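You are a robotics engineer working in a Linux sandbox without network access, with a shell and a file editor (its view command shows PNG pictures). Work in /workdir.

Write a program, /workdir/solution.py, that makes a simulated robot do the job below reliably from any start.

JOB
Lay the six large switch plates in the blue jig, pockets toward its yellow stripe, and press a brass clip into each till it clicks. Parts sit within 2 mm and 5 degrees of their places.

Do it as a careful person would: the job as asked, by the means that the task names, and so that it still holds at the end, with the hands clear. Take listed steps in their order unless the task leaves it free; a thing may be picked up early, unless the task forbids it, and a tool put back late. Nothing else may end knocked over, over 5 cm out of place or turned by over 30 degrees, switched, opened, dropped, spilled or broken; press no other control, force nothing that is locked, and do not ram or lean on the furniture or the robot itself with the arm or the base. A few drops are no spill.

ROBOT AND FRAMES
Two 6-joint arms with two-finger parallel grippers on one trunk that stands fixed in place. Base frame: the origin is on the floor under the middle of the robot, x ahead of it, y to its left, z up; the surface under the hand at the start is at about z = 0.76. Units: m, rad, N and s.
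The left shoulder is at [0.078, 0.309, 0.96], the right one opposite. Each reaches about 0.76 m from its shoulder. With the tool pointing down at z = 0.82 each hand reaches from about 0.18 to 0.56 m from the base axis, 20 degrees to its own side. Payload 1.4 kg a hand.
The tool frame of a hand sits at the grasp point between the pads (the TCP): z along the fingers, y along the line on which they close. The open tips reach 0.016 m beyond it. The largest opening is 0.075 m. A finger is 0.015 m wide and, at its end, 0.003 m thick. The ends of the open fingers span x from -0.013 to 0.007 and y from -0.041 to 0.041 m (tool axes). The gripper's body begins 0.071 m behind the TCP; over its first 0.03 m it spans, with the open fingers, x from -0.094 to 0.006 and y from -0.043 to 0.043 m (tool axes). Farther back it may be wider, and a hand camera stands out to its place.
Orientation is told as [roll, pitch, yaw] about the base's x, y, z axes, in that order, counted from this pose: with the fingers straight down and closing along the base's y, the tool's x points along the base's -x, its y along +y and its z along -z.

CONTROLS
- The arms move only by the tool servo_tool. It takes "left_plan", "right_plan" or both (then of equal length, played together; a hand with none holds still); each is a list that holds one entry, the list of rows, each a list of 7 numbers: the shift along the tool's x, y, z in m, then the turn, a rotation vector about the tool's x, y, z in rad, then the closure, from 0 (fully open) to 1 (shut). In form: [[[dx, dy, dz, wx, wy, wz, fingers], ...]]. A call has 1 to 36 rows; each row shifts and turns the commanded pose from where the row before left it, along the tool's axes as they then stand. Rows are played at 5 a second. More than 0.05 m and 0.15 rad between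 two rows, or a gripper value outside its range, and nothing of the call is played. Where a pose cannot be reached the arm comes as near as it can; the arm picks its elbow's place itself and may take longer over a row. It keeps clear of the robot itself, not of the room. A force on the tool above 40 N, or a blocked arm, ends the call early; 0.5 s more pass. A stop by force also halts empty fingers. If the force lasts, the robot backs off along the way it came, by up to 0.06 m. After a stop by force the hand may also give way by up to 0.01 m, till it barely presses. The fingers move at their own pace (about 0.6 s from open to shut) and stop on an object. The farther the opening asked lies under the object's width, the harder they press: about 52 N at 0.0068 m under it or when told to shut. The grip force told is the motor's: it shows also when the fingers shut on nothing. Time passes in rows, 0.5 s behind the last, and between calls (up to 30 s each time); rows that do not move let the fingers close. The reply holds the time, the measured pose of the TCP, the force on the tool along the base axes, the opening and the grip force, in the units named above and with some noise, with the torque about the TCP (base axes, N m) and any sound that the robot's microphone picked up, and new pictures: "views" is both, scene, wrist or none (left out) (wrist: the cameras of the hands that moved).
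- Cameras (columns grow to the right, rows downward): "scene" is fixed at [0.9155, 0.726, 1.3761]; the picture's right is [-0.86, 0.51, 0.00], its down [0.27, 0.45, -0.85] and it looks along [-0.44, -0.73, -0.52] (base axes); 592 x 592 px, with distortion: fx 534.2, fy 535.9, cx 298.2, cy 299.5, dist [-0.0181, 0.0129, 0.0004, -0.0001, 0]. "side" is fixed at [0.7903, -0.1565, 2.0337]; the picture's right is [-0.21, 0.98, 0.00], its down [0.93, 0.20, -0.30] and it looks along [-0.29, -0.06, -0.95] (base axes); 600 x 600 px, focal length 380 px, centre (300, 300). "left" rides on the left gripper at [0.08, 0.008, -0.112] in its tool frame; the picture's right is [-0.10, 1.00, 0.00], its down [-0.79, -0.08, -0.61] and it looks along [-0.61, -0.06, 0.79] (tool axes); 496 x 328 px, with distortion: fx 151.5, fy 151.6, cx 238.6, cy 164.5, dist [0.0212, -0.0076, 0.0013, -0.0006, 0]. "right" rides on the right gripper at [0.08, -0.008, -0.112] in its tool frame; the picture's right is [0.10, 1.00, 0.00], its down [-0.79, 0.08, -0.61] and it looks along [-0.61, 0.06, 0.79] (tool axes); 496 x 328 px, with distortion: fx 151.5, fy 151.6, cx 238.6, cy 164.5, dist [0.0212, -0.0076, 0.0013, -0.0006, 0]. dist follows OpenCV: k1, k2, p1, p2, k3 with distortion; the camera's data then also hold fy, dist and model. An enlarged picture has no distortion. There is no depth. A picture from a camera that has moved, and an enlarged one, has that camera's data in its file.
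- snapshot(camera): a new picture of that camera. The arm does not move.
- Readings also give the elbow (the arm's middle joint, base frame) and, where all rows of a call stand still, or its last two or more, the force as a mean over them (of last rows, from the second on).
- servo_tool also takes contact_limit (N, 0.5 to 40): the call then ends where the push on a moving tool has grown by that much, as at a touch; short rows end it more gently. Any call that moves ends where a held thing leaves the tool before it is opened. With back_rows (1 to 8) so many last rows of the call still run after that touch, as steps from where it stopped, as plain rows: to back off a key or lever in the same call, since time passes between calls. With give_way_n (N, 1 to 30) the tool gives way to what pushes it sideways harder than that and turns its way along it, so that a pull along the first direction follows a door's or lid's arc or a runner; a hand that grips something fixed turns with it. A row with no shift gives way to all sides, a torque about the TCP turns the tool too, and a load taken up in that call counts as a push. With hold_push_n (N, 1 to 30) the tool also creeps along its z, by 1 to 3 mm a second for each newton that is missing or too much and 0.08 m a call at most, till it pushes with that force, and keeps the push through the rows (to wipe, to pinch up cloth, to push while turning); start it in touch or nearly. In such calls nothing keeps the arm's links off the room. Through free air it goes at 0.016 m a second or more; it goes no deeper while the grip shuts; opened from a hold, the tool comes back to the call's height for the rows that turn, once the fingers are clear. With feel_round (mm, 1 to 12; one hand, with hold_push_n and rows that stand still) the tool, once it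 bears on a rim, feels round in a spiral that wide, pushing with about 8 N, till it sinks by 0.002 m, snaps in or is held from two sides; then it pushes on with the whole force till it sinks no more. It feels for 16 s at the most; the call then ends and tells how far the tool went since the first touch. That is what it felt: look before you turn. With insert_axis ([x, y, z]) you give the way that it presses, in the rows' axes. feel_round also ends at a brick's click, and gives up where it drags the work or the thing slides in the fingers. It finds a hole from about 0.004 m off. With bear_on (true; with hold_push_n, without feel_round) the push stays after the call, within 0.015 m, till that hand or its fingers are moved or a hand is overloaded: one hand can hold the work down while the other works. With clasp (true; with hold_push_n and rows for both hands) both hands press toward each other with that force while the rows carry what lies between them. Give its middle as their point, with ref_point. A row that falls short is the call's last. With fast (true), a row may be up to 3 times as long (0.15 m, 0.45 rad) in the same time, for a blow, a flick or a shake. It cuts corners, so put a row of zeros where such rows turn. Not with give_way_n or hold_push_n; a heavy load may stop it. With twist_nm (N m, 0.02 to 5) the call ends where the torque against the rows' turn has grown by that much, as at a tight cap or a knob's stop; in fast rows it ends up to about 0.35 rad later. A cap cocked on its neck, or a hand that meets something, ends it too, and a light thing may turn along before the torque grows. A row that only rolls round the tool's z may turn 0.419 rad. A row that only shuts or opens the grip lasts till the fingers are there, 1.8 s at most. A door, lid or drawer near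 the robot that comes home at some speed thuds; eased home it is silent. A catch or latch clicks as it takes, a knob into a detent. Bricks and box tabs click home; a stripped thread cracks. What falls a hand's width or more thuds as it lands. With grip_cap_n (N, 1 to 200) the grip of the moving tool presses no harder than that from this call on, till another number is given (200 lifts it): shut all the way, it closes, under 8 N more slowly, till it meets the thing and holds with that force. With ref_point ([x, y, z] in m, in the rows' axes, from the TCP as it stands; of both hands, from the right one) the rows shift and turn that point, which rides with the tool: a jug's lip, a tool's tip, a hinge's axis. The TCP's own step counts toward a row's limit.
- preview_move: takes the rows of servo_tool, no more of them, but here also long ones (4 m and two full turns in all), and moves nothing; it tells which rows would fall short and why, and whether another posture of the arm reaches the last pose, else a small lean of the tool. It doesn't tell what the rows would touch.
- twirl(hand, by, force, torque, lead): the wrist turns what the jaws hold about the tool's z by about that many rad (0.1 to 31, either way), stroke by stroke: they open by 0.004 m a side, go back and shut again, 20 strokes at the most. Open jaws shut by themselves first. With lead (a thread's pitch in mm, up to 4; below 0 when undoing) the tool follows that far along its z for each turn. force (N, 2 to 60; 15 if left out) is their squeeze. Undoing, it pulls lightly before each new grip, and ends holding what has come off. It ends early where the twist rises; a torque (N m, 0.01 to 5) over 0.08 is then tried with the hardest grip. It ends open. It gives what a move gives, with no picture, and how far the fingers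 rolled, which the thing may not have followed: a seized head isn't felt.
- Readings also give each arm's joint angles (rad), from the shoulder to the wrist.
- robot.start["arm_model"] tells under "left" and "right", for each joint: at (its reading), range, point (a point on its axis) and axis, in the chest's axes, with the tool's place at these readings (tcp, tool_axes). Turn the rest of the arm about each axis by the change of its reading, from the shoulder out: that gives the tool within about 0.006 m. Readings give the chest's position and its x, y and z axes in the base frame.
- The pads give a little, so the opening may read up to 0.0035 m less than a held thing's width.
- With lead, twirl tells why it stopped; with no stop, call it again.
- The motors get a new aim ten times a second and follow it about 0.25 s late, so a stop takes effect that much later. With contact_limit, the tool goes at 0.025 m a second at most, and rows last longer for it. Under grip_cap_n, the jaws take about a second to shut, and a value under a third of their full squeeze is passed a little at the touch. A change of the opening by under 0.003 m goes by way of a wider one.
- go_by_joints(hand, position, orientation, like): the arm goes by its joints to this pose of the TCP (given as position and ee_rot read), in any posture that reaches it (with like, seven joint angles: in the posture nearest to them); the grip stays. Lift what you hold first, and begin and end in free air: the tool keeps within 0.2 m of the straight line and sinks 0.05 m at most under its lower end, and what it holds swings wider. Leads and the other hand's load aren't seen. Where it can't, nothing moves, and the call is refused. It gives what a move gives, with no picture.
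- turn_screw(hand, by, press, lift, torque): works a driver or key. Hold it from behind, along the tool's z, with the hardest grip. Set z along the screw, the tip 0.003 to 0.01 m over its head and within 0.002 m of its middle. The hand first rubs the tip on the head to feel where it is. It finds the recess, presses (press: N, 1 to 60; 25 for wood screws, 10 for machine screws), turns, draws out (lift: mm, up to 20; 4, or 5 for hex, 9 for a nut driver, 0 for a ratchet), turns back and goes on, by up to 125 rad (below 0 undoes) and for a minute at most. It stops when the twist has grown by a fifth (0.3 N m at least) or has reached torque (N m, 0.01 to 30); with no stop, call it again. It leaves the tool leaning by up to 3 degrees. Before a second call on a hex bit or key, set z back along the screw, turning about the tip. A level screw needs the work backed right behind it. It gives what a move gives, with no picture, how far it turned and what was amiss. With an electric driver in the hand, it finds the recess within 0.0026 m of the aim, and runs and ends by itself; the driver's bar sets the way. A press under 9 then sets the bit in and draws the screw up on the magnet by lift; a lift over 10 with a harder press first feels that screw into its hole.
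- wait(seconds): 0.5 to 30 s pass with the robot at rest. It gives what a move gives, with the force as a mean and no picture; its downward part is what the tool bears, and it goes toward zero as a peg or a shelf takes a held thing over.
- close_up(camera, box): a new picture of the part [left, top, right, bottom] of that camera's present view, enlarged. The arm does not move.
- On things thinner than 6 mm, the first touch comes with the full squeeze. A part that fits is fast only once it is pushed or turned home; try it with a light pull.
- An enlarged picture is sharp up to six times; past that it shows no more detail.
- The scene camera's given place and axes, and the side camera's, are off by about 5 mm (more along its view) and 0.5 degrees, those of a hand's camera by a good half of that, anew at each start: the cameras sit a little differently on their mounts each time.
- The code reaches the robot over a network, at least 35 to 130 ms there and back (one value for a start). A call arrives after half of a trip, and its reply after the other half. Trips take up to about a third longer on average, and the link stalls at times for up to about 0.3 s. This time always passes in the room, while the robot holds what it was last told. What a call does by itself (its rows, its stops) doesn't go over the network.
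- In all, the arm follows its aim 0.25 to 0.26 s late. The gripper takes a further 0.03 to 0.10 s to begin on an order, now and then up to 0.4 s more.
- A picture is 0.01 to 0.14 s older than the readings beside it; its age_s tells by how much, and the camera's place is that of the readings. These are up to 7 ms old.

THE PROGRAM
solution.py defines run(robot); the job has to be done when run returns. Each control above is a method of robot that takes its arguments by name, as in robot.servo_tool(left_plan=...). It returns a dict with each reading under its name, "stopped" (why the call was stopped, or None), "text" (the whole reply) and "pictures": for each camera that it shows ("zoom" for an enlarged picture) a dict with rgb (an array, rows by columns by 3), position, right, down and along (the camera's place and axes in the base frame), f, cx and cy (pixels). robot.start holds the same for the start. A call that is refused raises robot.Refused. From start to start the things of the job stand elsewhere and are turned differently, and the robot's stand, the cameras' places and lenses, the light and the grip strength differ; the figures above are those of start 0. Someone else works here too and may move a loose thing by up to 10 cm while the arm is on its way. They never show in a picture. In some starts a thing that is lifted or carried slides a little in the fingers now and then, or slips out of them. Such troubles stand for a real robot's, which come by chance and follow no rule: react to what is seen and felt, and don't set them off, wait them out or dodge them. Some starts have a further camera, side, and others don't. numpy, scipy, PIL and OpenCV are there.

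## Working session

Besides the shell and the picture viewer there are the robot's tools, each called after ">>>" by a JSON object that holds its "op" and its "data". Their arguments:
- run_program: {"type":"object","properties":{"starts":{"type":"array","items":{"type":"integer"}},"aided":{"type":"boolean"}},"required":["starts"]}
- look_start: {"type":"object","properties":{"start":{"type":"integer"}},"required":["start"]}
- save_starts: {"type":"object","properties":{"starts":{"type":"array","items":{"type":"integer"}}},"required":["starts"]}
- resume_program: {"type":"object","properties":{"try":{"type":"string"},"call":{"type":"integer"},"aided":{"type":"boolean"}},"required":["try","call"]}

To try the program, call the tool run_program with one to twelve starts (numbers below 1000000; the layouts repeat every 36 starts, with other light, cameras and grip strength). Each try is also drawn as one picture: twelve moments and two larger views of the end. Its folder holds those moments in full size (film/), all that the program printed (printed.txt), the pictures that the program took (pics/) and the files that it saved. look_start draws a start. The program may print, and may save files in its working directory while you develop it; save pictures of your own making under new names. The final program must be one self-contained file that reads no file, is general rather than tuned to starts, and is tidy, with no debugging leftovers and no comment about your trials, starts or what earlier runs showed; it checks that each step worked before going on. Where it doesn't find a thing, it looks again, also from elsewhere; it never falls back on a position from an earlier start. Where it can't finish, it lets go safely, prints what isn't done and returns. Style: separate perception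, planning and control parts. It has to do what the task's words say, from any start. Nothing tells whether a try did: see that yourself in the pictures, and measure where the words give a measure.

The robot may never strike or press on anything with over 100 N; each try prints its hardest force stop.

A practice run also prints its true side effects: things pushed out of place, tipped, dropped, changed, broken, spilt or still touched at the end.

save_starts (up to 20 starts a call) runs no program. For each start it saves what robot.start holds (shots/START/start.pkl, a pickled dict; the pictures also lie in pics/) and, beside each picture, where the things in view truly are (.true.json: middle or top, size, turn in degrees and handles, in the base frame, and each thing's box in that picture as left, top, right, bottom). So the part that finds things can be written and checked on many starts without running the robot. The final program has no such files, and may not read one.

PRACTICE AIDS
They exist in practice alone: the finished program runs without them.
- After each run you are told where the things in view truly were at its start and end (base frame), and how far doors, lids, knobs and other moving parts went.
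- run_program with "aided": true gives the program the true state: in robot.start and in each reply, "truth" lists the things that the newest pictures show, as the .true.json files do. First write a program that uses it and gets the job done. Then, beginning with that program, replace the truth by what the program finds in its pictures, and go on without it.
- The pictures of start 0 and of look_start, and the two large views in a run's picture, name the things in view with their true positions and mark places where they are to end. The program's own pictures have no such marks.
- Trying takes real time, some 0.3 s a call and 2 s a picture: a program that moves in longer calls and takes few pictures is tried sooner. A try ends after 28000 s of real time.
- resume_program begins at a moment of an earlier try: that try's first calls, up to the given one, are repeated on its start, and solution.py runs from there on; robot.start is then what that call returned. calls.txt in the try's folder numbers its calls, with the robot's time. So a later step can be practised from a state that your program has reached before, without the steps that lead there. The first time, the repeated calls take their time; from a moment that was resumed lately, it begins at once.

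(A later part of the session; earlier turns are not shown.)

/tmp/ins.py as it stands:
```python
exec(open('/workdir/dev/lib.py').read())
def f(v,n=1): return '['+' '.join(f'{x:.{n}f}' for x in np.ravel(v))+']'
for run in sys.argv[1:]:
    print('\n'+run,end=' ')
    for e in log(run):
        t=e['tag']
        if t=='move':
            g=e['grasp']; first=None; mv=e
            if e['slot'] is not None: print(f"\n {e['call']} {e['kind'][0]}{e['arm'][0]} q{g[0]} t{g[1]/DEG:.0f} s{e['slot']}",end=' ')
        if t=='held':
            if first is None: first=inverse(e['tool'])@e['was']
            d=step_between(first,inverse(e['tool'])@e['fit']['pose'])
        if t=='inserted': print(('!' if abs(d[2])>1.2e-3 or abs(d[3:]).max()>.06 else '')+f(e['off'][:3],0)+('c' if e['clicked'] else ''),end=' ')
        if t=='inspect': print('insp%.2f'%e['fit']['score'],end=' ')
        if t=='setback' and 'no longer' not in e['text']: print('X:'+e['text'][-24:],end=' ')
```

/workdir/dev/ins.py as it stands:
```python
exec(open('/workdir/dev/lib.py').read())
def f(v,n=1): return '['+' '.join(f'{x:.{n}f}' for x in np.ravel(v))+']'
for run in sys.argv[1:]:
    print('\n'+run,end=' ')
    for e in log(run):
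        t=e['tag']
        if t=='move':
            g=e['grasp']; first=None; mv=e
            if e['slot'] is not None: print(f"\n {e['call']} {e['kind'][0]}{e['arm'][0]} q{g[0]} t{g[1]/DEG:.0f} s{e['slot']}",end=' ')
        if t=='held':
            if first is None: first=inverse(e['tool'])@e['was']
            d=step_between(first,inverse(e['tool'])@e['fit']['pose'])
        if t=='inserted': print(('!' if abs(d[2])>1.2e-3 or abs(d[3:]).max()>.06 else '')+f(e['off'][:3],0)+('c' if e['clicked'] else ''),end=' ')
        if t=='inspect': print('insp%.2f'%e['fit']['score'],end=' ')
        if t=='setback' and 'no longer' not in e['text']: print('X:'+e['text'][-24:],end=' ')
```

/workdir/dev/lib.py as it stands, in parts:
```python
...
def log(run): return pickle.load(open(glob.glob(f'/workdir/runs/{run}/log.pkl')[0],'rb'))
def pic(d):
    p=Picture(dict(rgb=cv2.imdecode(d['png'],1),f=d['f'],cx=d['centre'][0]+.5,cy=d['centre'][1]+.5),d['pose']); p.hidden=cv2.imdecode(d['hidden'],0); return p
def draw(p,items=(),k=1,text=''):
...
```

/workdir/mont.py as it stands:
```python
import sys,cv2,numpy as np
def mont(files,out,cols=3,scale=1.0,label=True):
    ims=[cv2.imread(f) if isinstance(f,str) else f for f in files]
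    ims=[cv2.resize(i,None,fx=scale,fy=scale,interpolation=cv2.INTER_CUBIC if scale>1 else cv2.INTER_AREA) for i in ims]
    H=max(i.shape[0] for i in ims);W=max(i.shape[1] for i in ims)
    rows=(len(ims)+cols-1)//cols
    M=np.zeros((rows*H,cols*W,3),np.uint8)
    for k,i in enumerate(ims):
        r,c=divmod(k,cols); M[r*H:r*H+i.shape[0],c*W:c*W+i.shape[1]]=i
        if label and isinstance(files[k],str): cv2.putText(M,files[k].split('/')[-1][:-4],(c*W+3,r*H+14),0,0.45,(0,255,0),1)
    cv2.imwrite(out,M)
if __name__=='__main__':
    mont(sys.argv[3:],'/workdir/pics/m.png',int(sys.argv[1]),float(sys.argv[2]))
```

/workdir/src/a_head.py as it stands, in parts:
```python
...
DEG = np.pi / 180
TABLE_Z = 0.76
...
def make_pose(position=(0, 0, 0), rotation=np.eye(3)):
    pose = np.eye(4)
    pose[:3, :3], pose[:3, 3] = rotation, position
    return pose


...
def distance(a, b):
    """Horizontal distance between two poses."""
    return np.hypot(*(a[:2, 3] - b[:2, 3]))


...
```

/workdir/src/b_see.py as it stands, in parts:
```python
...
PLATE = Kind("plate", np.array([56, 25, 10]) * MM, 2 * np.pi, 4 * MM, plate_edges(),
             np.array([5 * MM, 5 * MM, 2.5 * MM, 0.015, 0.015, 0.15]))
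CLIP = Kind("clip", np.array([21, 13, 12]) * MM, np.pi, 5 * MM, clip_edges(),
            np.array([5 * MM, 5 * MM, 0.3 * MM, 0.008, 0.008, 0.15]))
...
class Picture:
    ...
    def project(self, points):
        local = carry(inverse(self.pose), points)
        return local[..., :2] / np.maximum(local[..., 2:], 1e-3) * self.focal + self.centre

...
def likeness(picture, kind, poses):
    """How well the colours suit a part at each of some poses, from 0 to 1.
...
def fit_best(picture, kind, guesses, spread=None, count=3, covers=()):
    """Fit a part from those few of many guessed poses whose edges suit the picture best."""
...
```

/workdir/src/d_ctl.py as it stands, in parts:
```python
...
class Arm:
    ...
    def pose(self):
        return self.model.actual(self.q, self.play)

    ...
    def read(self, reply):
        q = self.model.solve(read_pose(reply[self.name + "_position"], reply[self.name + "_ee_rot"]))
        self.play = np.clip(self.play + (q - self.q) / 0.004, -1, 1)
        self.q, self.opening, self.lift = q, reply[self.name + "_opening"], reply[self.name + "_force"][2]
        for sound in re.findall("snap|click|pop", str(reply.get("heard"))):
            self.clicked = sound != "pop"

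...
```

>>> {"op": "run_program", "data": {"starts": [39,42,45,48,51,54,57,60]}}

```text
start 39: the program ran to its end; ended at 1224 s after 600 calls; force stops 0; side effects: none; picture: runs/018_start39/film.png
truly, at the start (base frame, m): large switch plate middle [0.501, -0.161, 0.765], turned 43.0 degrees; large switch plate middle [0.431, -0.241, 0.765], turned 17.0 degrees; large switch plate middle [0.688, -0.34, 0.765], turned -51.0 degrees; large switch plate middle [0.542, -0.04, 0.765], turned 62.0 degrees; large switch plate middle [0.519, -0.248, 0.765], turned 27.0 degrees; large switch plate middle [0.599, -0.325, 0.765], turned -170.0 degrees; brass contact clip middle [0.293, 0.181, 0.766], turned 159.0 degrees; brass contact clip middle [0.523, 0.198, 0.766], turned -30.0 degrees; brass contact clip middle [0.596, 0.173, 0.766], turned 43.0 degrees; brass contact clip middle [0.472, -0.093, 0.766], turned 135.0 degrees; brass contact clip middle [0.447, 0.168, 0.766], turned 70.0 degrees; brass contact clip middle [0.518, 0.26, 0.766], turned -3.0 degrees; microfibre cloth middle [0.307, -0.788, 0.763]; press lever middle [0.566, -0.721, 1.047], turned to -0.0 degrees (shut 0.0, open 95.0)
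truly, at the end (base frame, m): large switch plate middle [0.395, -0.063, 0.773], turned 0.0 degrees; large switch plate middle [0.395, -0.105, 0.773], turned 0.0 degrees; large switch plate middle [0.395, -0.021, 0.773], turned 0.0 degrees; large switch plate middle [0.395, 0.063, 0.773], turned 0.0 degrees; large switch plate middle [0.395, 0.105, 0.773], turned 0.0 degrees; large switch plate middle [0.395, 0.021, 0.773], turned 0.0 degrees; brass contact clip middle [0.405, 0.063, 0.779], turned 180.0 degrees; brass contact clip middle [0.405, -0.021, 0.779], turned 0.0 degrees; brass contact clip middle [0.596, 0.173, 0.766], turned 43.0 degrees; brass contact clip middle [0.405, -0.105, 0.779], turned 0.0 degrees; brass contact clip middle [0.405, 0.105, 0.779], turned 0.0 degrees; brass contact clip middle [0.405, 0.021, 0.779], turned 0.0 degrees; press lever middle [0.566, -0.721, 1.047], turned to -0.0 degrees (shut 0.0, open 95.0); microfibre cloth middle [0.307, -0.788, 0.763]
truly, parts that move: press lever turns from 0 (shut) to 95 (open) degrees: -0 at the start, -0 to -0 on the way, -0 at the end; press ram slides from 0 (shut) to 62 (open) mm: -0 at the start, -0 to -0 on the way, -0 at the end; probe arm turns from -48 (shut) to 0 (open) degrees: -48 at the start, -48 to -48 on the way, -48 at the end; pliers handle turns from 0 (shut) to 17 (open) degrees: 0 at the start, 0 to 0 on the way, 0 at the end
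Setback: the plate does not go into its seat.
Setback: a clip is no longer where it was.
Setback: a clip is no longer where it was.
Setback: a clip is no longer where it was.
Setback: a clip is no longer where it was.
Setback: a clip is no longer where it was.
Setback: a clip is no longer where it was.
Setback: a clip is no longer where it was.
Setback: a clip is no longer where it was.
Setback: a clip is no longer where it was.
Setback: a clip is no longer where it was.
Setback: a clip is no longer where it was.
Setback: a clip is no longer where it was.
Setback: a clip is no longer where it was.
{'plate': [0, 1, 2, 3, 4, 5], 'clip': [0, 2, 3, 4, 5]}
t 1224 calls 600 cpu 141

start 42: the program ran to its end; ended at 1051 s after 539 calls; force stops 0; side effects: none; picture: runs/018_start42/film.png
truly, at the start (base frame, m): large switch plate middle [0.479, -0.107, 0.765], turned -96.0 degrees; large switch plate middle [0.435, -0.257, 0.765], turned -2.0 degrees; large switch plate middle [0.592, -0.335, 0.765], turned 63.0 degrees; large switch plate middle [0.51, -0.374, 0.765], turned -11.0 degrees; large switch plate middle [0.572, -0.102, 0.765], turned 40.0 degrees; large switch plate middle [0.515, -0.257, 0.765], turned 179.0 degrees; brass contact clip middle [0.432, 0.33, 0.766], turned -44.0 degrees; brass contact clip middle [0.525, 0.311, 0.766], turned 18.0 degrees; brass contact clip middle [0.492, 0.189, 0.766], turned 6.0 degrees; brass contact clip middle [0.614, 0.281, 0.766], turned -38.0 degrees; brass contact clip middle [0.455, 0.008, 0.766], turned 78.0 degrees; brass contact clip middle [0.561, 0.192, 0.766], turned 48.0 degrees; contact clip middle [0.522, 0.086, 0.765], turned -161.0 degrees; contact clip middle [0.513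, 0.07, 0.765], turned -134.0 degrees; contact clip middle [0.542, 0.092, 0.765], turned 171.0 degrees; contact clip middle [0.526, 0.068, 0.765], turned -104.0 degrees
truly, at the end (base frame, m): large switch plate middle [0.395, -0.021, 0.773], turned 0.0 degrees; large switch plate middle [0.395, -0.105, 0.773], turned 0.0 degrees; large switch plate middle [0.395, 0.063, 0.773], turned 0.0 degrees; large switch plate middle [0.395, 0.021, 0.773], turned 0.0 degrees; large switch plate middle [0.395, 0.105, 0.773], turned 0.0 degrees; large switch plate middle [0.395, -0.063, 0.773], turned 0.0 degrees; brass contact clip middle [0.404, 0.105, 0.779], turned -1.0 degrees; brass contact clip middle [0.404, -0.021, 0.779], turned 0.0 degrees; brass contact clip middle [0.405, 0.063, 0.779], turned 0.0 degrees; brass contact clip middle [0.405, -0.063, 0.779], turned 0.0 degrees; brass contact clip middle [0.405, -0.105, 0.779], turned 179.0 degrees; brass contact clip middle [0.405, 0.021, 0.779], turned -180.0 degrees; press lever middle [0.566, -0.721, 1.047], turned to -0.0 degrees (shut 0.0, open 95.0); microfibre cloth middle [0.308, -0.788, 0.763]
truly, parts that move: press lever turns from 0 (shut) to 95 (open) degrees: -0 at the start, -0 to -0 on the way, -0 at the end; press ram slides from 0 (shut) to 62 (open) mm: -0 at the start, -0 to -0 on the way, -0 at the end; probe arm turns from -48 (shut) to 0 (open) degrees: -48 at the start, -48 to -48 on the way, -48 at the end
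Setback: the plate does not go into its seat.
Setback: a clip is no longer where it was.
{'plate': [0, 1, 2, 3, 4, 5], 'clip': [0, 1, 2, 3, 4, 5]}
t 1051 calls 539 cpu 103

start 45: the program ran to its end; ended at 1185 s after 575 calls; force stops 0; side effects: none; picture: runs/018_start45/film.png
truly, at the start (base frame, m): large switch plate middle [0.695, -0.251, 0.765], turned 163.0 degrees; large switch plate middle [0.429, -0.201, 0.765], turned 25.0 degrees; large switch plate middle [0.567, -0.266, 0.765], turned -56.0 degrees; large switch plate middle [0.474, -0.085, 0.765], turned -166.0 degrees; large switch plate middle [0.536, -0.348, 0.765], turned 84.0 degrees; large switch plate middle [0.462, -0.313, 0.765], turned 86.0 degrees; brass contact clip middle [0.257, 0.44, 0.766], turned -136.0 degrees; brass contact clip middle [0.551, 0.347, 0.766], turned 52.0 degrees; brass contact clip middle [0.441, 0.375, 0.766], turned -44.0 degrees; brass contact clip middle [0.452, 0.253, 0.766], turned 172.0 degrees; brass contact clip middle [0.472, 0.08, 0.766], turned 25.0 degrees; brass contact clip middle [0.622, 0.385, 0.766], turned -136.0 degrees; microfibre cloth middle [0.308, -0.688, 0.763]; steel clip dish middle [0.53, 0.175, 0.765], turned 94.0 degrees; press lever middle [0.566, -0.621, 1.047], turned to -0.0 degrees (shut 0.0, open 95.0); press ram middle [0.63, -0.664, 0.96], slid to -0.0 (shut 0.0, open 0.062)
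truly, at the end (base frame, m): large switch plate middle [0.395, 0.205, 0.773], turned 0.0 degrees; large switch plate middle [0.395, -0.005, 0.773], turned 0.0 degrees; large switch plate middle [0.395, 0.079, 0.773], turned 0.0 degrees; large switch plate middle [0.395, 0.121, 0.773], turned 0.0 degrees; large switch plate middle [0.395, 0.037, 0.773], turned 0.0 degrees; large switch plate middle [0.395, 0.164, 0.773], turned 0.0 degrees; brass contact clip middle [0.257, 0.44, 0.766], turned -136.0 degrees; brass contact clip middle [0.405, 0.121, 0.779], turned 0.0 degrees; brass contact clip middle [0.404, 0.205, 0.779], turned 0.0 degrees; brass contact clip middle [0.404, 0.164, 0.779], turned 180.0 degrees; brass contact clip middle [0.405, 0.037, 0.779], turned 0.0 degrees; brass contact clip middle [0.405, 0.079, 0.779], turned -180.0 degrees; microfibre cloth middle [0.308, -0.688, 0.763]; press lever middle [0.566, -0.621, 1.047], turned to -0.0 degrees (shut 0.0, open 95.0); press ram middle [0.63, -0.664, 0.96], slid to -0.0 (shut 0.0, open 0.062)
truly, parts that move: press lever turns from 0 (shut) to 95 (open) degrees: -0 at the start, -0 to -0 on the way, -0 at the end; press ram slides from 0 (shut) to 62 (open) mm: -0 at the start, -0 to -0 on the way, -0 at the end; probe arm turns from -48 (shut) to 0 (open) degrees: -48 at the start, -48 to -48 on the way, -48 at the end; tester switch slides from 0 (shut) to 14 (open) mm: 0 at the start, 0 to 0 on the way, 0 at the end
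Setback: a clip is no longer where it was.
{'plate': [0, 1, 2, 3, 4, 5], 'clip': [1, 2, 3, 4, 5]}
t 1185 calls 575 cpu 131

start 48: the program ran to its end; ended at 1373 s after 688 calls; force stops 0; side effects: none; picture: runs/018_start48/film.png
truly, at the start (base frame, m): large switch plate middle [0.497, -0.047, 0.765], turned 147.0 degrees; large switch plate middle [0.437, -0.261, 0.765], turned -19.0 degrees; large switch plate middle [0.448, -0.119, 0.765], turned 156.0 degrees; large switch plate middle [0.648, -0.288, 0.765], turned 6.0 degrees; large switch plate middle [0.563, -0.134, 0.765], turned 88.0 degrees; large switch plate middle [0.554, -0.306, 0.765], turned 2.0 degrees; brass contact clip middle [0.522, 0.324, 0.766], turned 175.0 degrees; brass contact clip middle [0.411, 0.328, 0.766], turned 115.0 degrees; brass contact clip middle [0.446, 0.442, 0.766], turned 159.0 degrees; brass contact clip middle [0.455, 0.102, 0.766], turned -94.0 degrees; brass contact clip middle [0.677, 0.269, 0.766], turned 5.0 degrees; brass contact clip middle [0.442, 0.21, 0.766], turned -168.0 degrees; contact clip middle [0.51, 0.092, 0.765], turned 129.0 degrees; contact clip middle [0.515, 0.104, 0.765], turned 108.0 degrees; contact clip middle [0.527, 0.09, 0.765], turned 106.0 degrees; contact clip middle [0.513, 0.12, 0.765], turned -134.0 degrees
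truly, at the end (base frame, m): large switch plate middle [0.395, 0.03, 0.773], turned 0.0 degrees; large switch plate middle [0.395, -0.055, 0.773], turned 0.0 degrees; large switch plate middle [0.395, -0.013, 0.773], turned 0.0 degrees; large switch plate middle [0.395, 0.155, 0.773], turned 0.0 degrees; large switch plate middle [0.395, 0.114, 0.773], turned 0.0 degrees; large switch plate middle [0.395, 0.071, 0.773], turned 0.0 degrees; brass contact clip middle [0.405, 0.03, 0.779], turned 0.0 degrees; brass contact clip middle [0.405, 0.155, 0.779], turned 0.0 degrees; brass contact clip middle [0.405, 0.114, 0.779], turned -180.0 degrees; brass contact clip middle [0.405, -0.013, 0.779], turned 180.0 degrees; brass contact clip middle [0.404, -0.055, 0.779], turned 0.0 degrees; brass contact clip middle [0.405, 0.071, 0.779], turned -180.0 degrees; press lever middle [0.566, -0.671, 1.047], turned to -0.0 degrees (shut 0.0, open 95.0); microfibre cloth middle [0.308, -0.738, 0.763]; press ram middle [0.63, -0.714, 0.96], slid to -0.0 (shut 0.0, open 0.062)
truly, parts that move: press lever turns from 0 (shut) to 95 (open) degrees: -0 at the start, -0 to -0 on the way, -0 at the end; press ram slides from 0 (shut) to 62 (open) mm: -0 at the start, -0 to -0 on the way, -0 at the end; probe arm turns from -48 (shut) to 0 (open) degrees: -48 at the start, -48 to -48 on the way, -48 at the end; tester switch slides from 0 (shut) to 14 (open) mm: 0 at the start, 0 to 0 on the way, 0 at the end
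Setback: a plate is no longer where it was.
Setback: the plate does not go into its seat.
Setback: a plate is no longer where it was.
Setback: the clip is not under the hand.
Setback: the clip did not click.
{'plate': [0, 1, 2, 3, 4, 5], 'clip': [0, 1, 2, 3, 4, 5]}
t 1373 calls 688 cpu 125

start 51: the program ran to its end; ended at 1116 s after 531 calls; force stops 0; side effects: none; picture: runs/018_start51/film.png
truly, at the start (base frame, m): large switch plate middle [0.548, -0.396, 0.765], turned 5.0 degrees; large switch plate middle [0.492, -0.263, 0.765], turned 23.0 degrees; large switch plate middle [0.572, -0.152, 0.765], turned 43.0 degrees; large switch plate middle [0.584, -0.049, 0.765], turned 96.0 degrees; large switch plate middle [0.57, -0.245, 0.765], turned -141.0 degrees; large switch plate middle [0.587, -0.334, 0.765], turned -104.0 degrees; brass contact clip middle [0.502, 0.309, 0.766], turned -2.0 degrees; brass contact clip middle [0.562, 0.037, 0.766], turned -76.0 degrees; brass contact clip middle [0.554, 0.375, 0.766], turned -96.0 degrees; brass contact clip middle [0.531, 0.235, 0.766], turned 140.0 degrees; brass contact clip middle [0.509, 0.024, 0.766], turned 41.0 degrees; brass contact clip middle [0.505, 0.105, 0.766], turned 173.0 degrees; contact clip middle [0.563, 0.12, 0.765], turned -134.0 degrees; contact clip middle [0.572, 0.136, 0.765], turned -161.0 degrees; contact clip middle [0.566, 0.104, 0.765], turned 108.0 degrees; contact clip middle [0.56, 0.092, 0.765], turned 129.0 degrees
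truly, at the end (base frame, m): large switch plate middle [0.445, -0.055, 0.773], turned 0.0 degrees; large switch plate middle [0.445, 0.113, 0.773], turned 0.0 degrees; large switch plate middle [0.445, 0.071, 0.773], turned 0.0 degrees; large switch plate middle [0.445, 0.155, 0.773], turned 0.0 degrees; large switch plate middle [0.445, -0.013, 0.773], turned 0.0 degrees; large switch plate middle [0.445, 0.029, 0.773], turned 0.0 degrees; brass contact clip middle [0.455, 0.155, 0.779], turned 1.0 degrees; brass contact clip middle [0.562, 0.037, 0.766], turned -76.0 degrees; brass contact clip middle [0.455, 0.113, 0.779], turned 0.0 degrees; brass contact clip middle [0.455, 0.071, 0.779], turned -179.0 degrees; brass contact clip middle [0.509, 0.024, 0.766], turned 41.0 degrees; brass contact clip middle [0.505, 0.105, 0.766], turned 173.0 degrees; microfibre cloth middle [0.357, -0.738, 0.763]; press lever middle [0.616, -0.671, 1.047], turned to -0.0 degrees (shut 0.0, open 95.0)
truly, parts that move: press lever turns from 0 (shut) to 95 (open) degrees: -0 at the start, -0 to -0 on the way, -0 at the end; press ram slides from 0 (shut) to 62 (open) mm: -0 at the start, -0 to -0 on the way, -0 at the end; probe arm turns from -48 (shut) to 0 (open) degrees: -48 at the start, -48 to -48 on the way, -48 at the end
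Setback: a plate is no longer where it was.
Setback: a clip is no longer where it was.
Setback: a clip is no longer where it was.
Setback: a clip is no longer where it was.
Setback: a clip is no longer where it was.
Setback: a clip is no longer where it was.
Setback: a clip is no longer where it was.
Setback: a clip is no longer where it was.
Setback: a clip is no longer where it was.
Setback: a clip is no longer where it was.
Setback: a clip is no longer where it was.
Setback: a clip is no longer where it was.
Setback: a clip is no longer where it was.
Setback: a clip is no longer where it was.
Setback: a clip is no longer where it was.
{'plate': [0, 1, 2, 3, 4, 5], 'clip': [3, 4, 5]}
t 1116 calls 531 cpu 184

start 54: the program ran to its end; ended at 1082 s after 530 calls; force stops 0; side effects: none; picture: runs/018_start54/film.png
truly, at the start (base frame, m): large switch plate middle [0.593, -0.131, 0.765], turned 102.0 degrees; large switch plate middle [0.439, -0.389, 0.765], turned -6.0 degrees; large switch plate middle [0.541, -0.299, 0.765], turned 87.0 degrees; large switch plate middle [0.459, -0.286, 0.765], turned 22.0 degrees; large switch plate middle [0.513, -0.196, 0.765], turned -87.0 degrees; large switch plate middle [0.451, -0.498, 0.765], turned 65.0 degrees; brass contact clip middle [0.44, 0.233, 0.766], turned 79.0 degrees; brass contact clip middle [0.482, -0.125, 0.766], turned 11.0 degrees; brass contact clip middle [0.64, 0.214, 0.766], turned 11.0 degrees; brass contact clip middle [0.608, -0.206, 0.766], turned 126.0 degrees; brass contact clip middle [0.49, 0.085, 0.766], turned 62.0 degrees; brass contact clip middle [0.486, 0.197, 0.766], turned 84.0 degrees; steel clip dish middle [0.53, -0.025, 0.765], turned 94.0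 degrees; assembled switch plate middle [0.63, -0.32, 0.762], turned 85.0 degrees; assembled switch plate middle [0.639, -0.283, 0.762], turned 85.0 degrees; assembled switch plate middle [0.624, -0.358, 0.762], turned 84.0 degrees
truly, at the end (base frame, m): large switch plate middle [0.395, -0.205, 0.773], turned 0.0 degrees; large switch plate middle [0.395, -0.121, 0.773], turned 0.0 degrees; large switch plate middle [0.395, 0.005, 0.773], turned 0.0 degrees; large switch plate middle [0.395, -0.079, 0.773], turned 0.0 degrees; large switch plate middle [0.395, -0.037, 0.773], turned 0.0 degrees; large switch plate middle [0.395, -0.163, 0.773], turned 0.0 degrees; brass contact clip middle [0.405, 0.005, 0.779], turned 0.0 degrees; brass contact clip middle [0.404, -0.163, 0.779], turned 0.0 degrees; brass contact clip middle [0.405, -0.121, 0.779], turned 180.0 degrees; brass contact clip middle [0.404, -0.205, 0.779], turned 0.0 degrees; brass contact clip middle [0.405, -0.079, 0.779], turned 0.0 degrees; brass contact clip middle [0.404, -0.037, 0.779], turned 0.0 degrees
{'plate': [0, 1, 2, 3, 4, 5], 'clip': [0, 1, 2, 3, 4, 5]}
t 1082 calls 530 cpu 107

start 57: the program ran to its end; ended at 1141 s after 552 calls; force stops 0; side effects: none; picture: runs/018_start57/film.png
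truly, at the start (base frame, m): large switch plate middle [0.541, -0.248, 0.765], turned -80.0 degrees; large switch plate middle [0.427, -0.231, 0.765], turned 41.0 degrees; large switch plate middle [0.597, -0.12, 0.765], turned -163.0 degrees; large switch plate middle [0.501, -0.082, 0.765], turned -113.0 degrees; large switch plate middle [0.481, -0.407, 0.765], turned -155.0 degrees; large switch plate middle [0.647, -0.333, 0.765], turned 84.0 degrees; brass contact clip middle [0.44, 0.26, 0.766], turned -17.0 degrees; brass contact clip middle [0.514, 0.239, 0.766], turned 93.0 degrees; brass contact clip middle [0.597, 0.264, 0.766], turned -46.0 degrees; brass contact clip middle [0.455, -0.002, 0.766], turned 21.0 degrees; brass contact clip middle [0.548, 0.251, 0.766], turned -77.0 degrees; brass contact clip middle [0.642, 0.347, 0.766], turned 22.0 degrees; microfibre cloth middle [0.307, -0.788, 0.763]; press lever middle [0.566, -0.721, 1.047], turned to -0.0 degrees (shut 0.0, open 95.0)
truly, at the end (base frame, m): large switch plate middle [0.395, 0.021, 0.773], turned 0.0 degrees; large switch plate middle [0.395, -0.105, 0.773], turned 0.0 degrees; large switch plate middle [0.395, 0.063, 0.773], turned 0.0 degrees; large switch plate middle [0.395, 0.105, 0.773], turned 0.0 degrees; large switch plate middle [0.395, -0.063, 0.773], turned 0.0 degrees; large switch plate middle [0.395, -0.021, 0.773], turned 0.0 degrees; brass contact clip middle [0.404, 0.105, 0.779], turned 0.0 degrees; brass contact clip middle [0.405, -0.021, 0.779], turned 0.0 degrees; brass contact clip middle [0.405, -0.063, 0.779], turned 0.0 degrees; brass contact clip middle [0.405, -0.105, 0.779], turned 0.0 degrees; brass contact clip middle [0.405, 0.063, 0.779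], turned 180.0 degrees; brass contact clip middle [0.405, 0.021, 0.779], turned -180.0 degrees; press lever middle [0.566, -0.721, 1.047], turned to -0.0 degrees (shut 0.0, open 95.0); microfibre cloth middle [0.307, -0.788, 0.763]
truly, parts that move: press lever turns from 0 (shut) to 95 (open) degrees: -0 at the start, -0 to -0 on the way, -0 at the end; press ram slides from 0 (shut) to 62 (open) mm: -0 at the start, -0 to -0 on the way, -0 at the end; probe arm turns from -48 (shut) to 0 (open) degrees: -48 at the start, -48 to -48 on the way, -48 at the end; pliers handle turns from 0 (shut) to 17 (open) degrees: 0 at the start, 0 to 0 on the way, 0 at the end
Setback: a clip is no longer where it was.
{'plate': [0, 1, 2, 3, 4, 5], 'clip': [0, 1, 2, 3, 4, 5]}
t 1141 calls 552 cpu 108

start 60: the program ran to its end; ended at 1088 s after 548 calls; force stops 0; side effects: none; picture: runs/018_start60/film.png
truly, at the start (base frame, m): large switch plate middle [0.615, -0.359, 0.765], turned -131.0 degrees; large switch plate middle [0.442, -0.292, 0.765], turned 6.0 degrees; large switch plate middle [0.486, -0.391, 0.765], turned 116.0 degrees; large switch plate middle [0.521, -0.226, 0.765], turned 140.0 degrees; large switch plate middle [0.479, -0.072, 0.765], turned -65.0 degrees; large switch plate middle [0.553, -0.081, 0.765], turned -25.0 degrees; brass contact clip middle [0.627, 0.222, 0.766], turned -67.0 degrees; brass contact clip middle [0.405, 0.192, 0.766], turned 72.0 degrees; brass contact clip middle [0.439, 0.16, 0.766], turned -85.0 degrees; brass contact clip middle [0.579, 0.178, 0.766], turned 11.0 degrees; brass contact clip middle [0.508, 0.251, 0.766], turned -44.0 degrees; brass contact clip middle [0.609,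 0.296, 0.766], turned -101.0 degrees; contact clip middle [0.51, 0.042, 0.765], turned 129.0 degrees; contact clip middle [0.527, 0.04, 0.765], turned 106.0 degrees; contact clip middle [0.516, 0.054, 0.765], turned 108.0 degrees; contact clip middle [0.513, 0.07, 0.765], turned -134.0 degrees
truly, at the end (base frame, m): large switch plate middle [0.395, 0.105, 0.773], turned 0.0 degrees; large switch plate middle [0.395, -0.105, 0.773], turned 0.0 degrees; large switch plate middle [0.395, -0.063, 0.773], turned 0.0 degrees; large switch plate middle [0.395, 0.021, 0.773], turned 0.0 degrees; large switch plate middle [0.395, -0.021, 0.773], turned 0.0 degrees; large switch plate middle [0.395, 0.063, 0.773], turned 0.0 degrees; brass contact clip middle [0.404, -0.105, 0.779], turned -180.0 degrees; brass contact clip middle [0.405, 0.105, 0.779], turned 0.0 degrees; brass contact clip middle [0.405, 0.063, 0.779], turned 180.0 degrees; brass contact clip middle [0.405, -0.063, 0.779], turned 0.0 degrees; brass contact clip middle [0.405, 0.021, 0.779], turned 0.0 degrees; brass contact clip middle [0.405, -0.021, 0.779], turned -180.0 degrees; press lever middle [0.566, -0.721, 1.047], turned to -0.0 degrees (shut 0.0, open 95.0); microfibre cloth middle [0.307, -0.788, 0.763]
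truly, parts that move: press lever turns from 0 (shut) to 95 (open) degrees: -0 at the start, -0 to -0 on the way, -0 at the end; press ram slides from 0 (shut) to 62 (open) mm: -0 at the start, -0 to -0 on the way, -0 at the end; probe arm turns from -48 (shut) to 0 (open) degrees: -48 at the start, -48 to -48 on the way, -48 at the end
{'plate': [0, 1, 2, 3, 4, 5], 'clip': [0, 1, 2, 3, 4, 5]}
t 1088 calls 548 cpu 104
```

```bash
cd /workdir && python3 dev/ins.py $(cd runs; ls -d 018_*) | tr '\n' ' ' | sed 's/018_/\n018_/g' | cut -c1-900; cat > dev/floor.py <<'EOF'
exec(open('/workdir/dev/lib.py').read())
P=[];C=[]
for run in sys.argv[1:]:
    for e in log(run):
        if e['tag']=='floor':
            r=np.hypot(e['tool'][0,3]-0.06,abs(e['tool'][1,3])*0+e['tool'][1,3]-(0.3 if e['name']=='left' else -0.3))
            (P if e['kind']=='plate' else C).append((r,e['rise']*1e3,(e['z']-TABLE_Z)*1e3,e['lift'],e['tilt']/DEG))
for n,A in(('plate',P),('clip',C)):
    A=np.array(A); print(n,len(A),'rise mean sd',A[:,1].mean().round(2),A[:,1].std().round(2),A[:,1].min().round(1),A[:,1].max().round(1),'z',A[:,2].mean().round(2),A[:,2].std().round(2),'lift',A[:,3].mean().round(1),A[:,3].std().round(1))
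    for lo in (0.2,0.3,0.4,0.5,0.6):
        m=(A[:,0]>=lo)&(A[:,0]<lo+.1)
        if m.any(): print('  r',lo,m.sum(),A[m,1].mean().round(2),A[m,1].std().round(2),'z',A[m,2].mean().round(2),A[m,2].std().round(2))
EOF
python3 dev/floor.py $(cd runs; ls -d 018_*)
```

```text
 
018_start39   123 pr q0 t0 s0 [-0 0 0] insp0.91   148 pr q0 t0 s1 [3 2 0] [2 2 0] [3 -1 -0] [3 -0 -1] X:oes not go into its seat   216 pl q0 t0 s5 [-1 0 1] insp0.91   243 pr q0 t0 s1 [1 -0 4] [-1 -0 1] insp0.91   279 pr q0 t21 s4 [0 -0 1] insp1.00   306 pr q1 t21 s3 [0 2 -0] [-3 -2 2] [-2 2 1] [1 1 0] insp0.82   380 pr q0 t0 s2 [-0 -0 0] insp0.91   405 cr q0 t0 s0 [0 -1 0] insp0.90   436 cl q0 t0 s5 [1 1 1] insp0.74   464 cl q2 t0 s4 [-1 -0 -0] insp0.71   492 cl q0 t6 s3 [2 0 -1] insp0.63   520 cl q2 t9 s2 [-0 -0 1] insp0.70  
018_start42   121 pr q0 t0 s0 [-1 -0 1] insp0.91   146 pr q1 t0 s1 [2 0 3] [-0 0 0] insp0.85   180 pr q0 t3 s3 [-0 -0 0] insp0.91   206 pr q1 t0 s2 [0 -1 2] insp0.89   231 pr q0 t21 s5 [-0 -0 0] insp0.99   256 pr q0 t21 s4 [4 -1 -0] [1 -3 2] [4 -1 -0] [4 -1 -0] X:oes not go into its seat   320 pl q0 t0 s4 [-1 0 1] insp0.89   344 cl q2 t0 s5 [-1 -0 0] insp0.77   371 cl q0 t0 s4 [1 0 -1] insp0.67   410 cl q2 t0 s3 [-1 -1 -0] insp0.70   440 cl q0 t9 s2 [0 0 0] insp0.58   473 cr q3 t12 s0 [-1 -1 -1] insp0.81   508 cl q2 t21 s1 [-1 -0 1] insp0.47  
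018_start45   122 pr q0 t0 s0 [-1 -0 1] insp0.91   146 pr q0 t9 s1 [0 -0 1] insp0.91   174 pr q0 t18 s2 [0 0 -0] insp0.95   201 pr q1 t21 s3 [-1 -3 4] [1 1 1] insp0.85   260 pl q0 t0 s4 [-1 0 1] insp0.93   308 pl q0 t0 s5 [2 0 5] [-0 0 1] insp0.91   344 cl q0 t0 s1 [1 0 0] insp0.90   374 cl q2 t0 s5 [-1 -0 -1]c insp0.77   399 cl q2 t3 s4 [-0 -0 -0]c insp0.78   428 cl q0 t9 s3 [0 1 1] insp0.57   472 cl q0 t21 s2 [-0 1 1] insp0.42  
018_start48   122 pr q0 t0 s0 [-0 -0 1] insp0.91   149 pr q0 t12 s3 [-0 -0 1] insp0.91   176 pr q0 t21 s4 [2 1 5] [1 1 5] [5 0 4] [-2 0 1] X:oes not go into its seat   243 pl q0 t0 s5 [1 -2 6] [-1 -0 2] insp0.91   297 pr q1 t0 s1 [-0 0 1] insp0.84   343 pr q1 t6 s2 [0 1 -0] insp0.92   378 pr q0 t21 s4 [7 1 5] [-1 -0 1] insp0.93   423 cl q0 t0 s3 [1 -0 -0] insp0.84   450 cl q0 t0 s5 [1 0 -0] insp0.77   477 cl q2 t0 s4 [-1 -1 0] insp0.84   506 cl q3 t6 s1 [1 -0 1] insp0.76   536 cl q0 t15 s0 X:ip is not under the hand   544 cl q1 t0 s2 [-1 1 0] insp0.73   593 cl q0 t15 s0 [0 -0 1] X:the clip did not click   661 cr q0 t0 s0 [1 -1 -0] insp0.78  
018_start51   126 pr q1 t0 s0 [2 -1 4] [-0 -0 0] insp0.96   162 pr q1 t18 s1 [0 1 -0] insp0.86   188 pr q1 t21 s2 [2 0 3] [1 -2 4] [0 1 -0] insp0.84   238 pr q0 t21 s3 [-1 0 0] insp0.96   288 pl q0 t0 s4 [-1 0 1] insp0.91   336 pl q1 t0 s5 [0 -0 1] insp0.98   361 cl q0 t0 s5 [1 0 0] insp0.71   390 cl q2 t0 s4 [-2 -0 -0] insp0.72   419 cl q2 t6 s3 [-2 -1 -0] insp0.60  
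018_start54   122 pr q0 t0 s4 [-0 -0 -0] insp0.66   148 pr q0 t0 s3 [3 -0 4] [-1 -0 0] insp0.91   183 pr q0 t0 s2 [-1 -0 1] insp0.91   207 pr q0 t0 s1 [-0 -0 1] insp0.91   231 pr q0 t6 s5 [4 -0 5] [3 2 6] [-1 -0 2] insp0.91   278 pr q3 t21 s0 [3 1 5] [0 1 1] insp0.88   318 cl q0 t0 s5 [0 0 1] insp0.84   349 cr q0 t6 s1 [-1 -0 0]c insp0.62   379 cl q0 t9 s4 [1 4 4] [1 1 0] insp0.62   416 cl q0 t18 s3 [0 -0 1] insp0.53   450 cr q3 t21 s0 [-0 0 -0]c insp0.78   500 cr q2 t0 s2 [-1 -0 0] insp0.81  
018_start57   123 pr q0 t0 s0 [-0 -0 1] insp0.91   150 pr q0 t6 s3 [2 -0 4] [-0 -0 0] insp0.93   184 pr q1 t0 s1 [0 -0 1] insp0.91   208 pr q1 t21 s5 [1 -1 1] insp0.85   257 pr q1 t15 s4 [0 0 0] insp0.87   303 pr q0 t0 s2 [1 -1 5] [-1 -0 2] insp0.91   340 cl q2 t0 s5 [-0 0 0] insp0.81   371 cl q0 t0 s4 [1 0 1] insp0.76   402 cl q0 t9 s2 [0 0 1] insp0.70   434 cr q0 t12 s0 [-1 -1 2] insp0.58   469 cl q2 t21 s1 [-1 -0 1] insp0.57   520 cl q1 t0 s3 [-0 1 0] insp0.83  
018_start60   124 pr q0 t0 s2 [-0 -0 0] insp0.91   151 pr q0 t0 s0 [3 -0 4] [-1 -0 1] insp0.95   188 pr q1 t21 s4 [0 1 -1] insp0.86   236 pr q1 t0 s1 [-0 -1 2] insp0.93   282 pr q1 t6 s3 [0 1 -0] insp0.88   307 pr q1 t21 s5 [2 1 3] [1 -1 4] [0 1 -1] insp0.86   361 cl q0 t0 s5 [1 1 0] insp0.84   389 cl q0 t0 s4 [1 0 -0] insp0.88   416 cl q2 t0 s3 [-1 -0 0] insp0.89   446 cl q0 t18 s1 [1 0 1] insp0.67   476 cl q3 t21 s2 [1 0 1] insp0.78   507 cl q3 t21 s0 [1 2 4] [0 -0 1] insp0.91 
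plate 62 rise mean sd -0.94 0.95 -3.4 1.4 z -1.6 2.19 lift 5.6 1.5
  r 0.2 1 -2.45 0.0 z 3.47 0.0
  r 0.3 11 -1.59 0.61 z 0.29 0.94
  r 0.4 29 -0.98 0.85 z -1.36 1.59
  r 0.5 19 -0.56 0.91 z -2.87 2.0
  r 0.6 2 0.33 1.09 z -6.06 0.33
clip 47 rise mean sd -2.36 1.13 -5.5 0.3 z -0.06 0.08 lift 5.3 1.6
  r 0.2 1 0.27 0.0 z 0.07 0.0
  r 0.3 9 -1.44 0.72 z 0.01 0.05
  r 0.4 25 -2.26 0.66 z -0.06 0.05
  r 0.5 12 -3.48 1.11 z -0.13 0.07
```

```bash
cd /workdir && cat dev/where.py; python3 dev/where.py 018_start51 0.562 0.037 40
```

```text
exec(open('/workdir/dev/lib.py').read())
# where.py run x y [half_mm]: crops of all pictures that show a place
run=sys.argv[1]; pt=np.array([float(sys.argv[2]),float(sys.argv[3]),.766]); h=float(sys.argv[4])*MM if len(sys.argv)>4 else .02; ims=[]
for e in log(run):
    if 'picture' in e:
        p=pic(e['picture']); c=p.project(pt[None])[0]; d=np.linalg.norm(pt-p.pose[:3,3]); s=p.focal*h/d
        if 10<c[0]<486 and 10<c[1]<318 and not p.hidden[int(c[1]),int(c[0])] and carry(inverse(p.pose),pt)[2]>0:
            M=np.array([[80/s,0,80-c[0]*80/s],[0,80/s,80-c[1]*80/s]]); im=cv2.warpAffine(p.rgb[...,::-1],M,(160,160),flags=cv2.INTER_CUBIC)
            cv2.putText(im,f"{e['call']} {e['tag']}",(2,12),0,.45,(0,0,255)); ims.append(im)
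print(len(ims)); k=max(1,int(np.ceil(len(ims)/30))); mont(ims[::k],'pics/m.png',10,1)
46
```

View /workdir/pics/m.png

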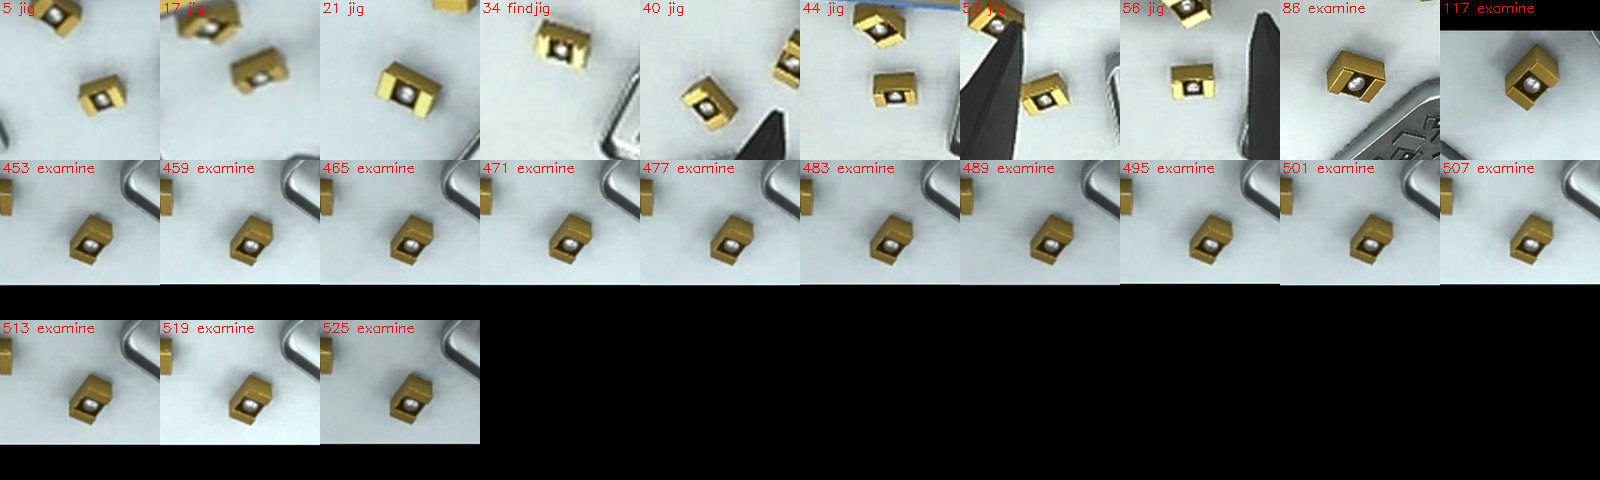

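```bash
cd /workdir && cat > /tmp/cf.py <<'EOF'
exec(open('/workdir/dev/lib.py').read())
ims=[]
for run in sys.argv[1:]:
    L=log(run); seen=[]
    for i,e in enumerate(L):
        if e['tag']=='setback' and ('no longer' in e['text'] or 'not under' in e['text']):
            x=[k for k in L[:i] if k['tag'] in('examine','hover')][-1]
            pt=x['point'] if 'point' in x else x['was'][:3,3]
            if any(np.linalg.norm(pt-s)<0.01 for s in seen): continue
            seen.append(pt); p=pic(x['picture']); kind=CLIP if 'clip' in e['text'] else PLATE
            cand=(clip_candidates if kind is CLIP else plate_candidates)(p,pt,0.05,TABLE_Z)
            F=[fit_best(p,kind,g,count=2) for g in cand]; F=[f for f in F if distance(f.pose,make_pose(pt))<0.02]
            print(run,x['call'],kind.name,pt,[(round(f.score,2),round(f.seen,2),round(likeness(p,kind,f.pose[None])[0],2)) for f in F])
            im=draw(p,[(kind.edges,f.pose) for f in F[:1]],1,f"{run[9:]} {x['call']} {kind.name}"); cv2.circle(im,tuple(p.project(pt[None])[0].astype(int)),3,(255,0,0),-1); ims.append(im)
mont(ims,'pics/m.png',3,1)
EOF
python3 /tmp/cf.py $(cd runs; ls -d 018_*)
```

```text
018_start39 550 clip [0.589 0.178 0.76 ] [(np.float64(0.45), np.float64(1.0), np.float64(1.0)), (np.float64(0.49), np.float64(1.0), np.float64(1.0))]
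018_start42 504 clip [0.611 0.278 0.76 ] [(np.float64(0.19), np.float64(1.0), np.float64(0.46)), (np.float64(0.0), np.float64(1.0), np.float64(0.0))]
018_start45 457 clip [0.619 0.387 0.76 ] [(np.float64(0.29), np.float64(1.0), np.float64(0.71)), (np.float64(0.18), np.float64(1.0), np.float64(0.22))]
018_start48 147 plate [ 0.555 -0.115  0.76 ] [(np.float64(0.57), np.float64(1.0), np.float64(1.0))]
018_start48 368 plate [ 0.646 -0.131  0.76 ] [(np.float64(0.52), np.float64(1.0), np.float64(1.0)), (np.float64(0.47), np.float64(1.0), np.float64(1.0))]
018_start48 539 clip [0.513 0.325 0.76 ] [(np.float64(0.24), np.float64(1.0), np.float64(0.43)), (np.float64(0.01), np.float64(1.0), np.float64(0.01))]
018_start51 234 plate [ 0.572 -0.155  0.76 ] [(np.float64(0.76), np.float64(1.0), np.float64(1.0)), (np.float64(0.37), np.float64(1.0), np.float64(1.0)), (np.float64(0.36), np.float64(1.0), np.float64(1.0))]
018_start51 448 clip [0.507 0.108 0.76 ] [(np.float64(0.27), np.float64(1.0), np.float64(0.48))]
018_start57 367 clip [0.549 0.258 0.76 ] [(np.float64(0.64), np.float64(1.0), np.float64(1.0)), (np.float64(0.02), np.float64(1.0), np.float64(0.05))]
```

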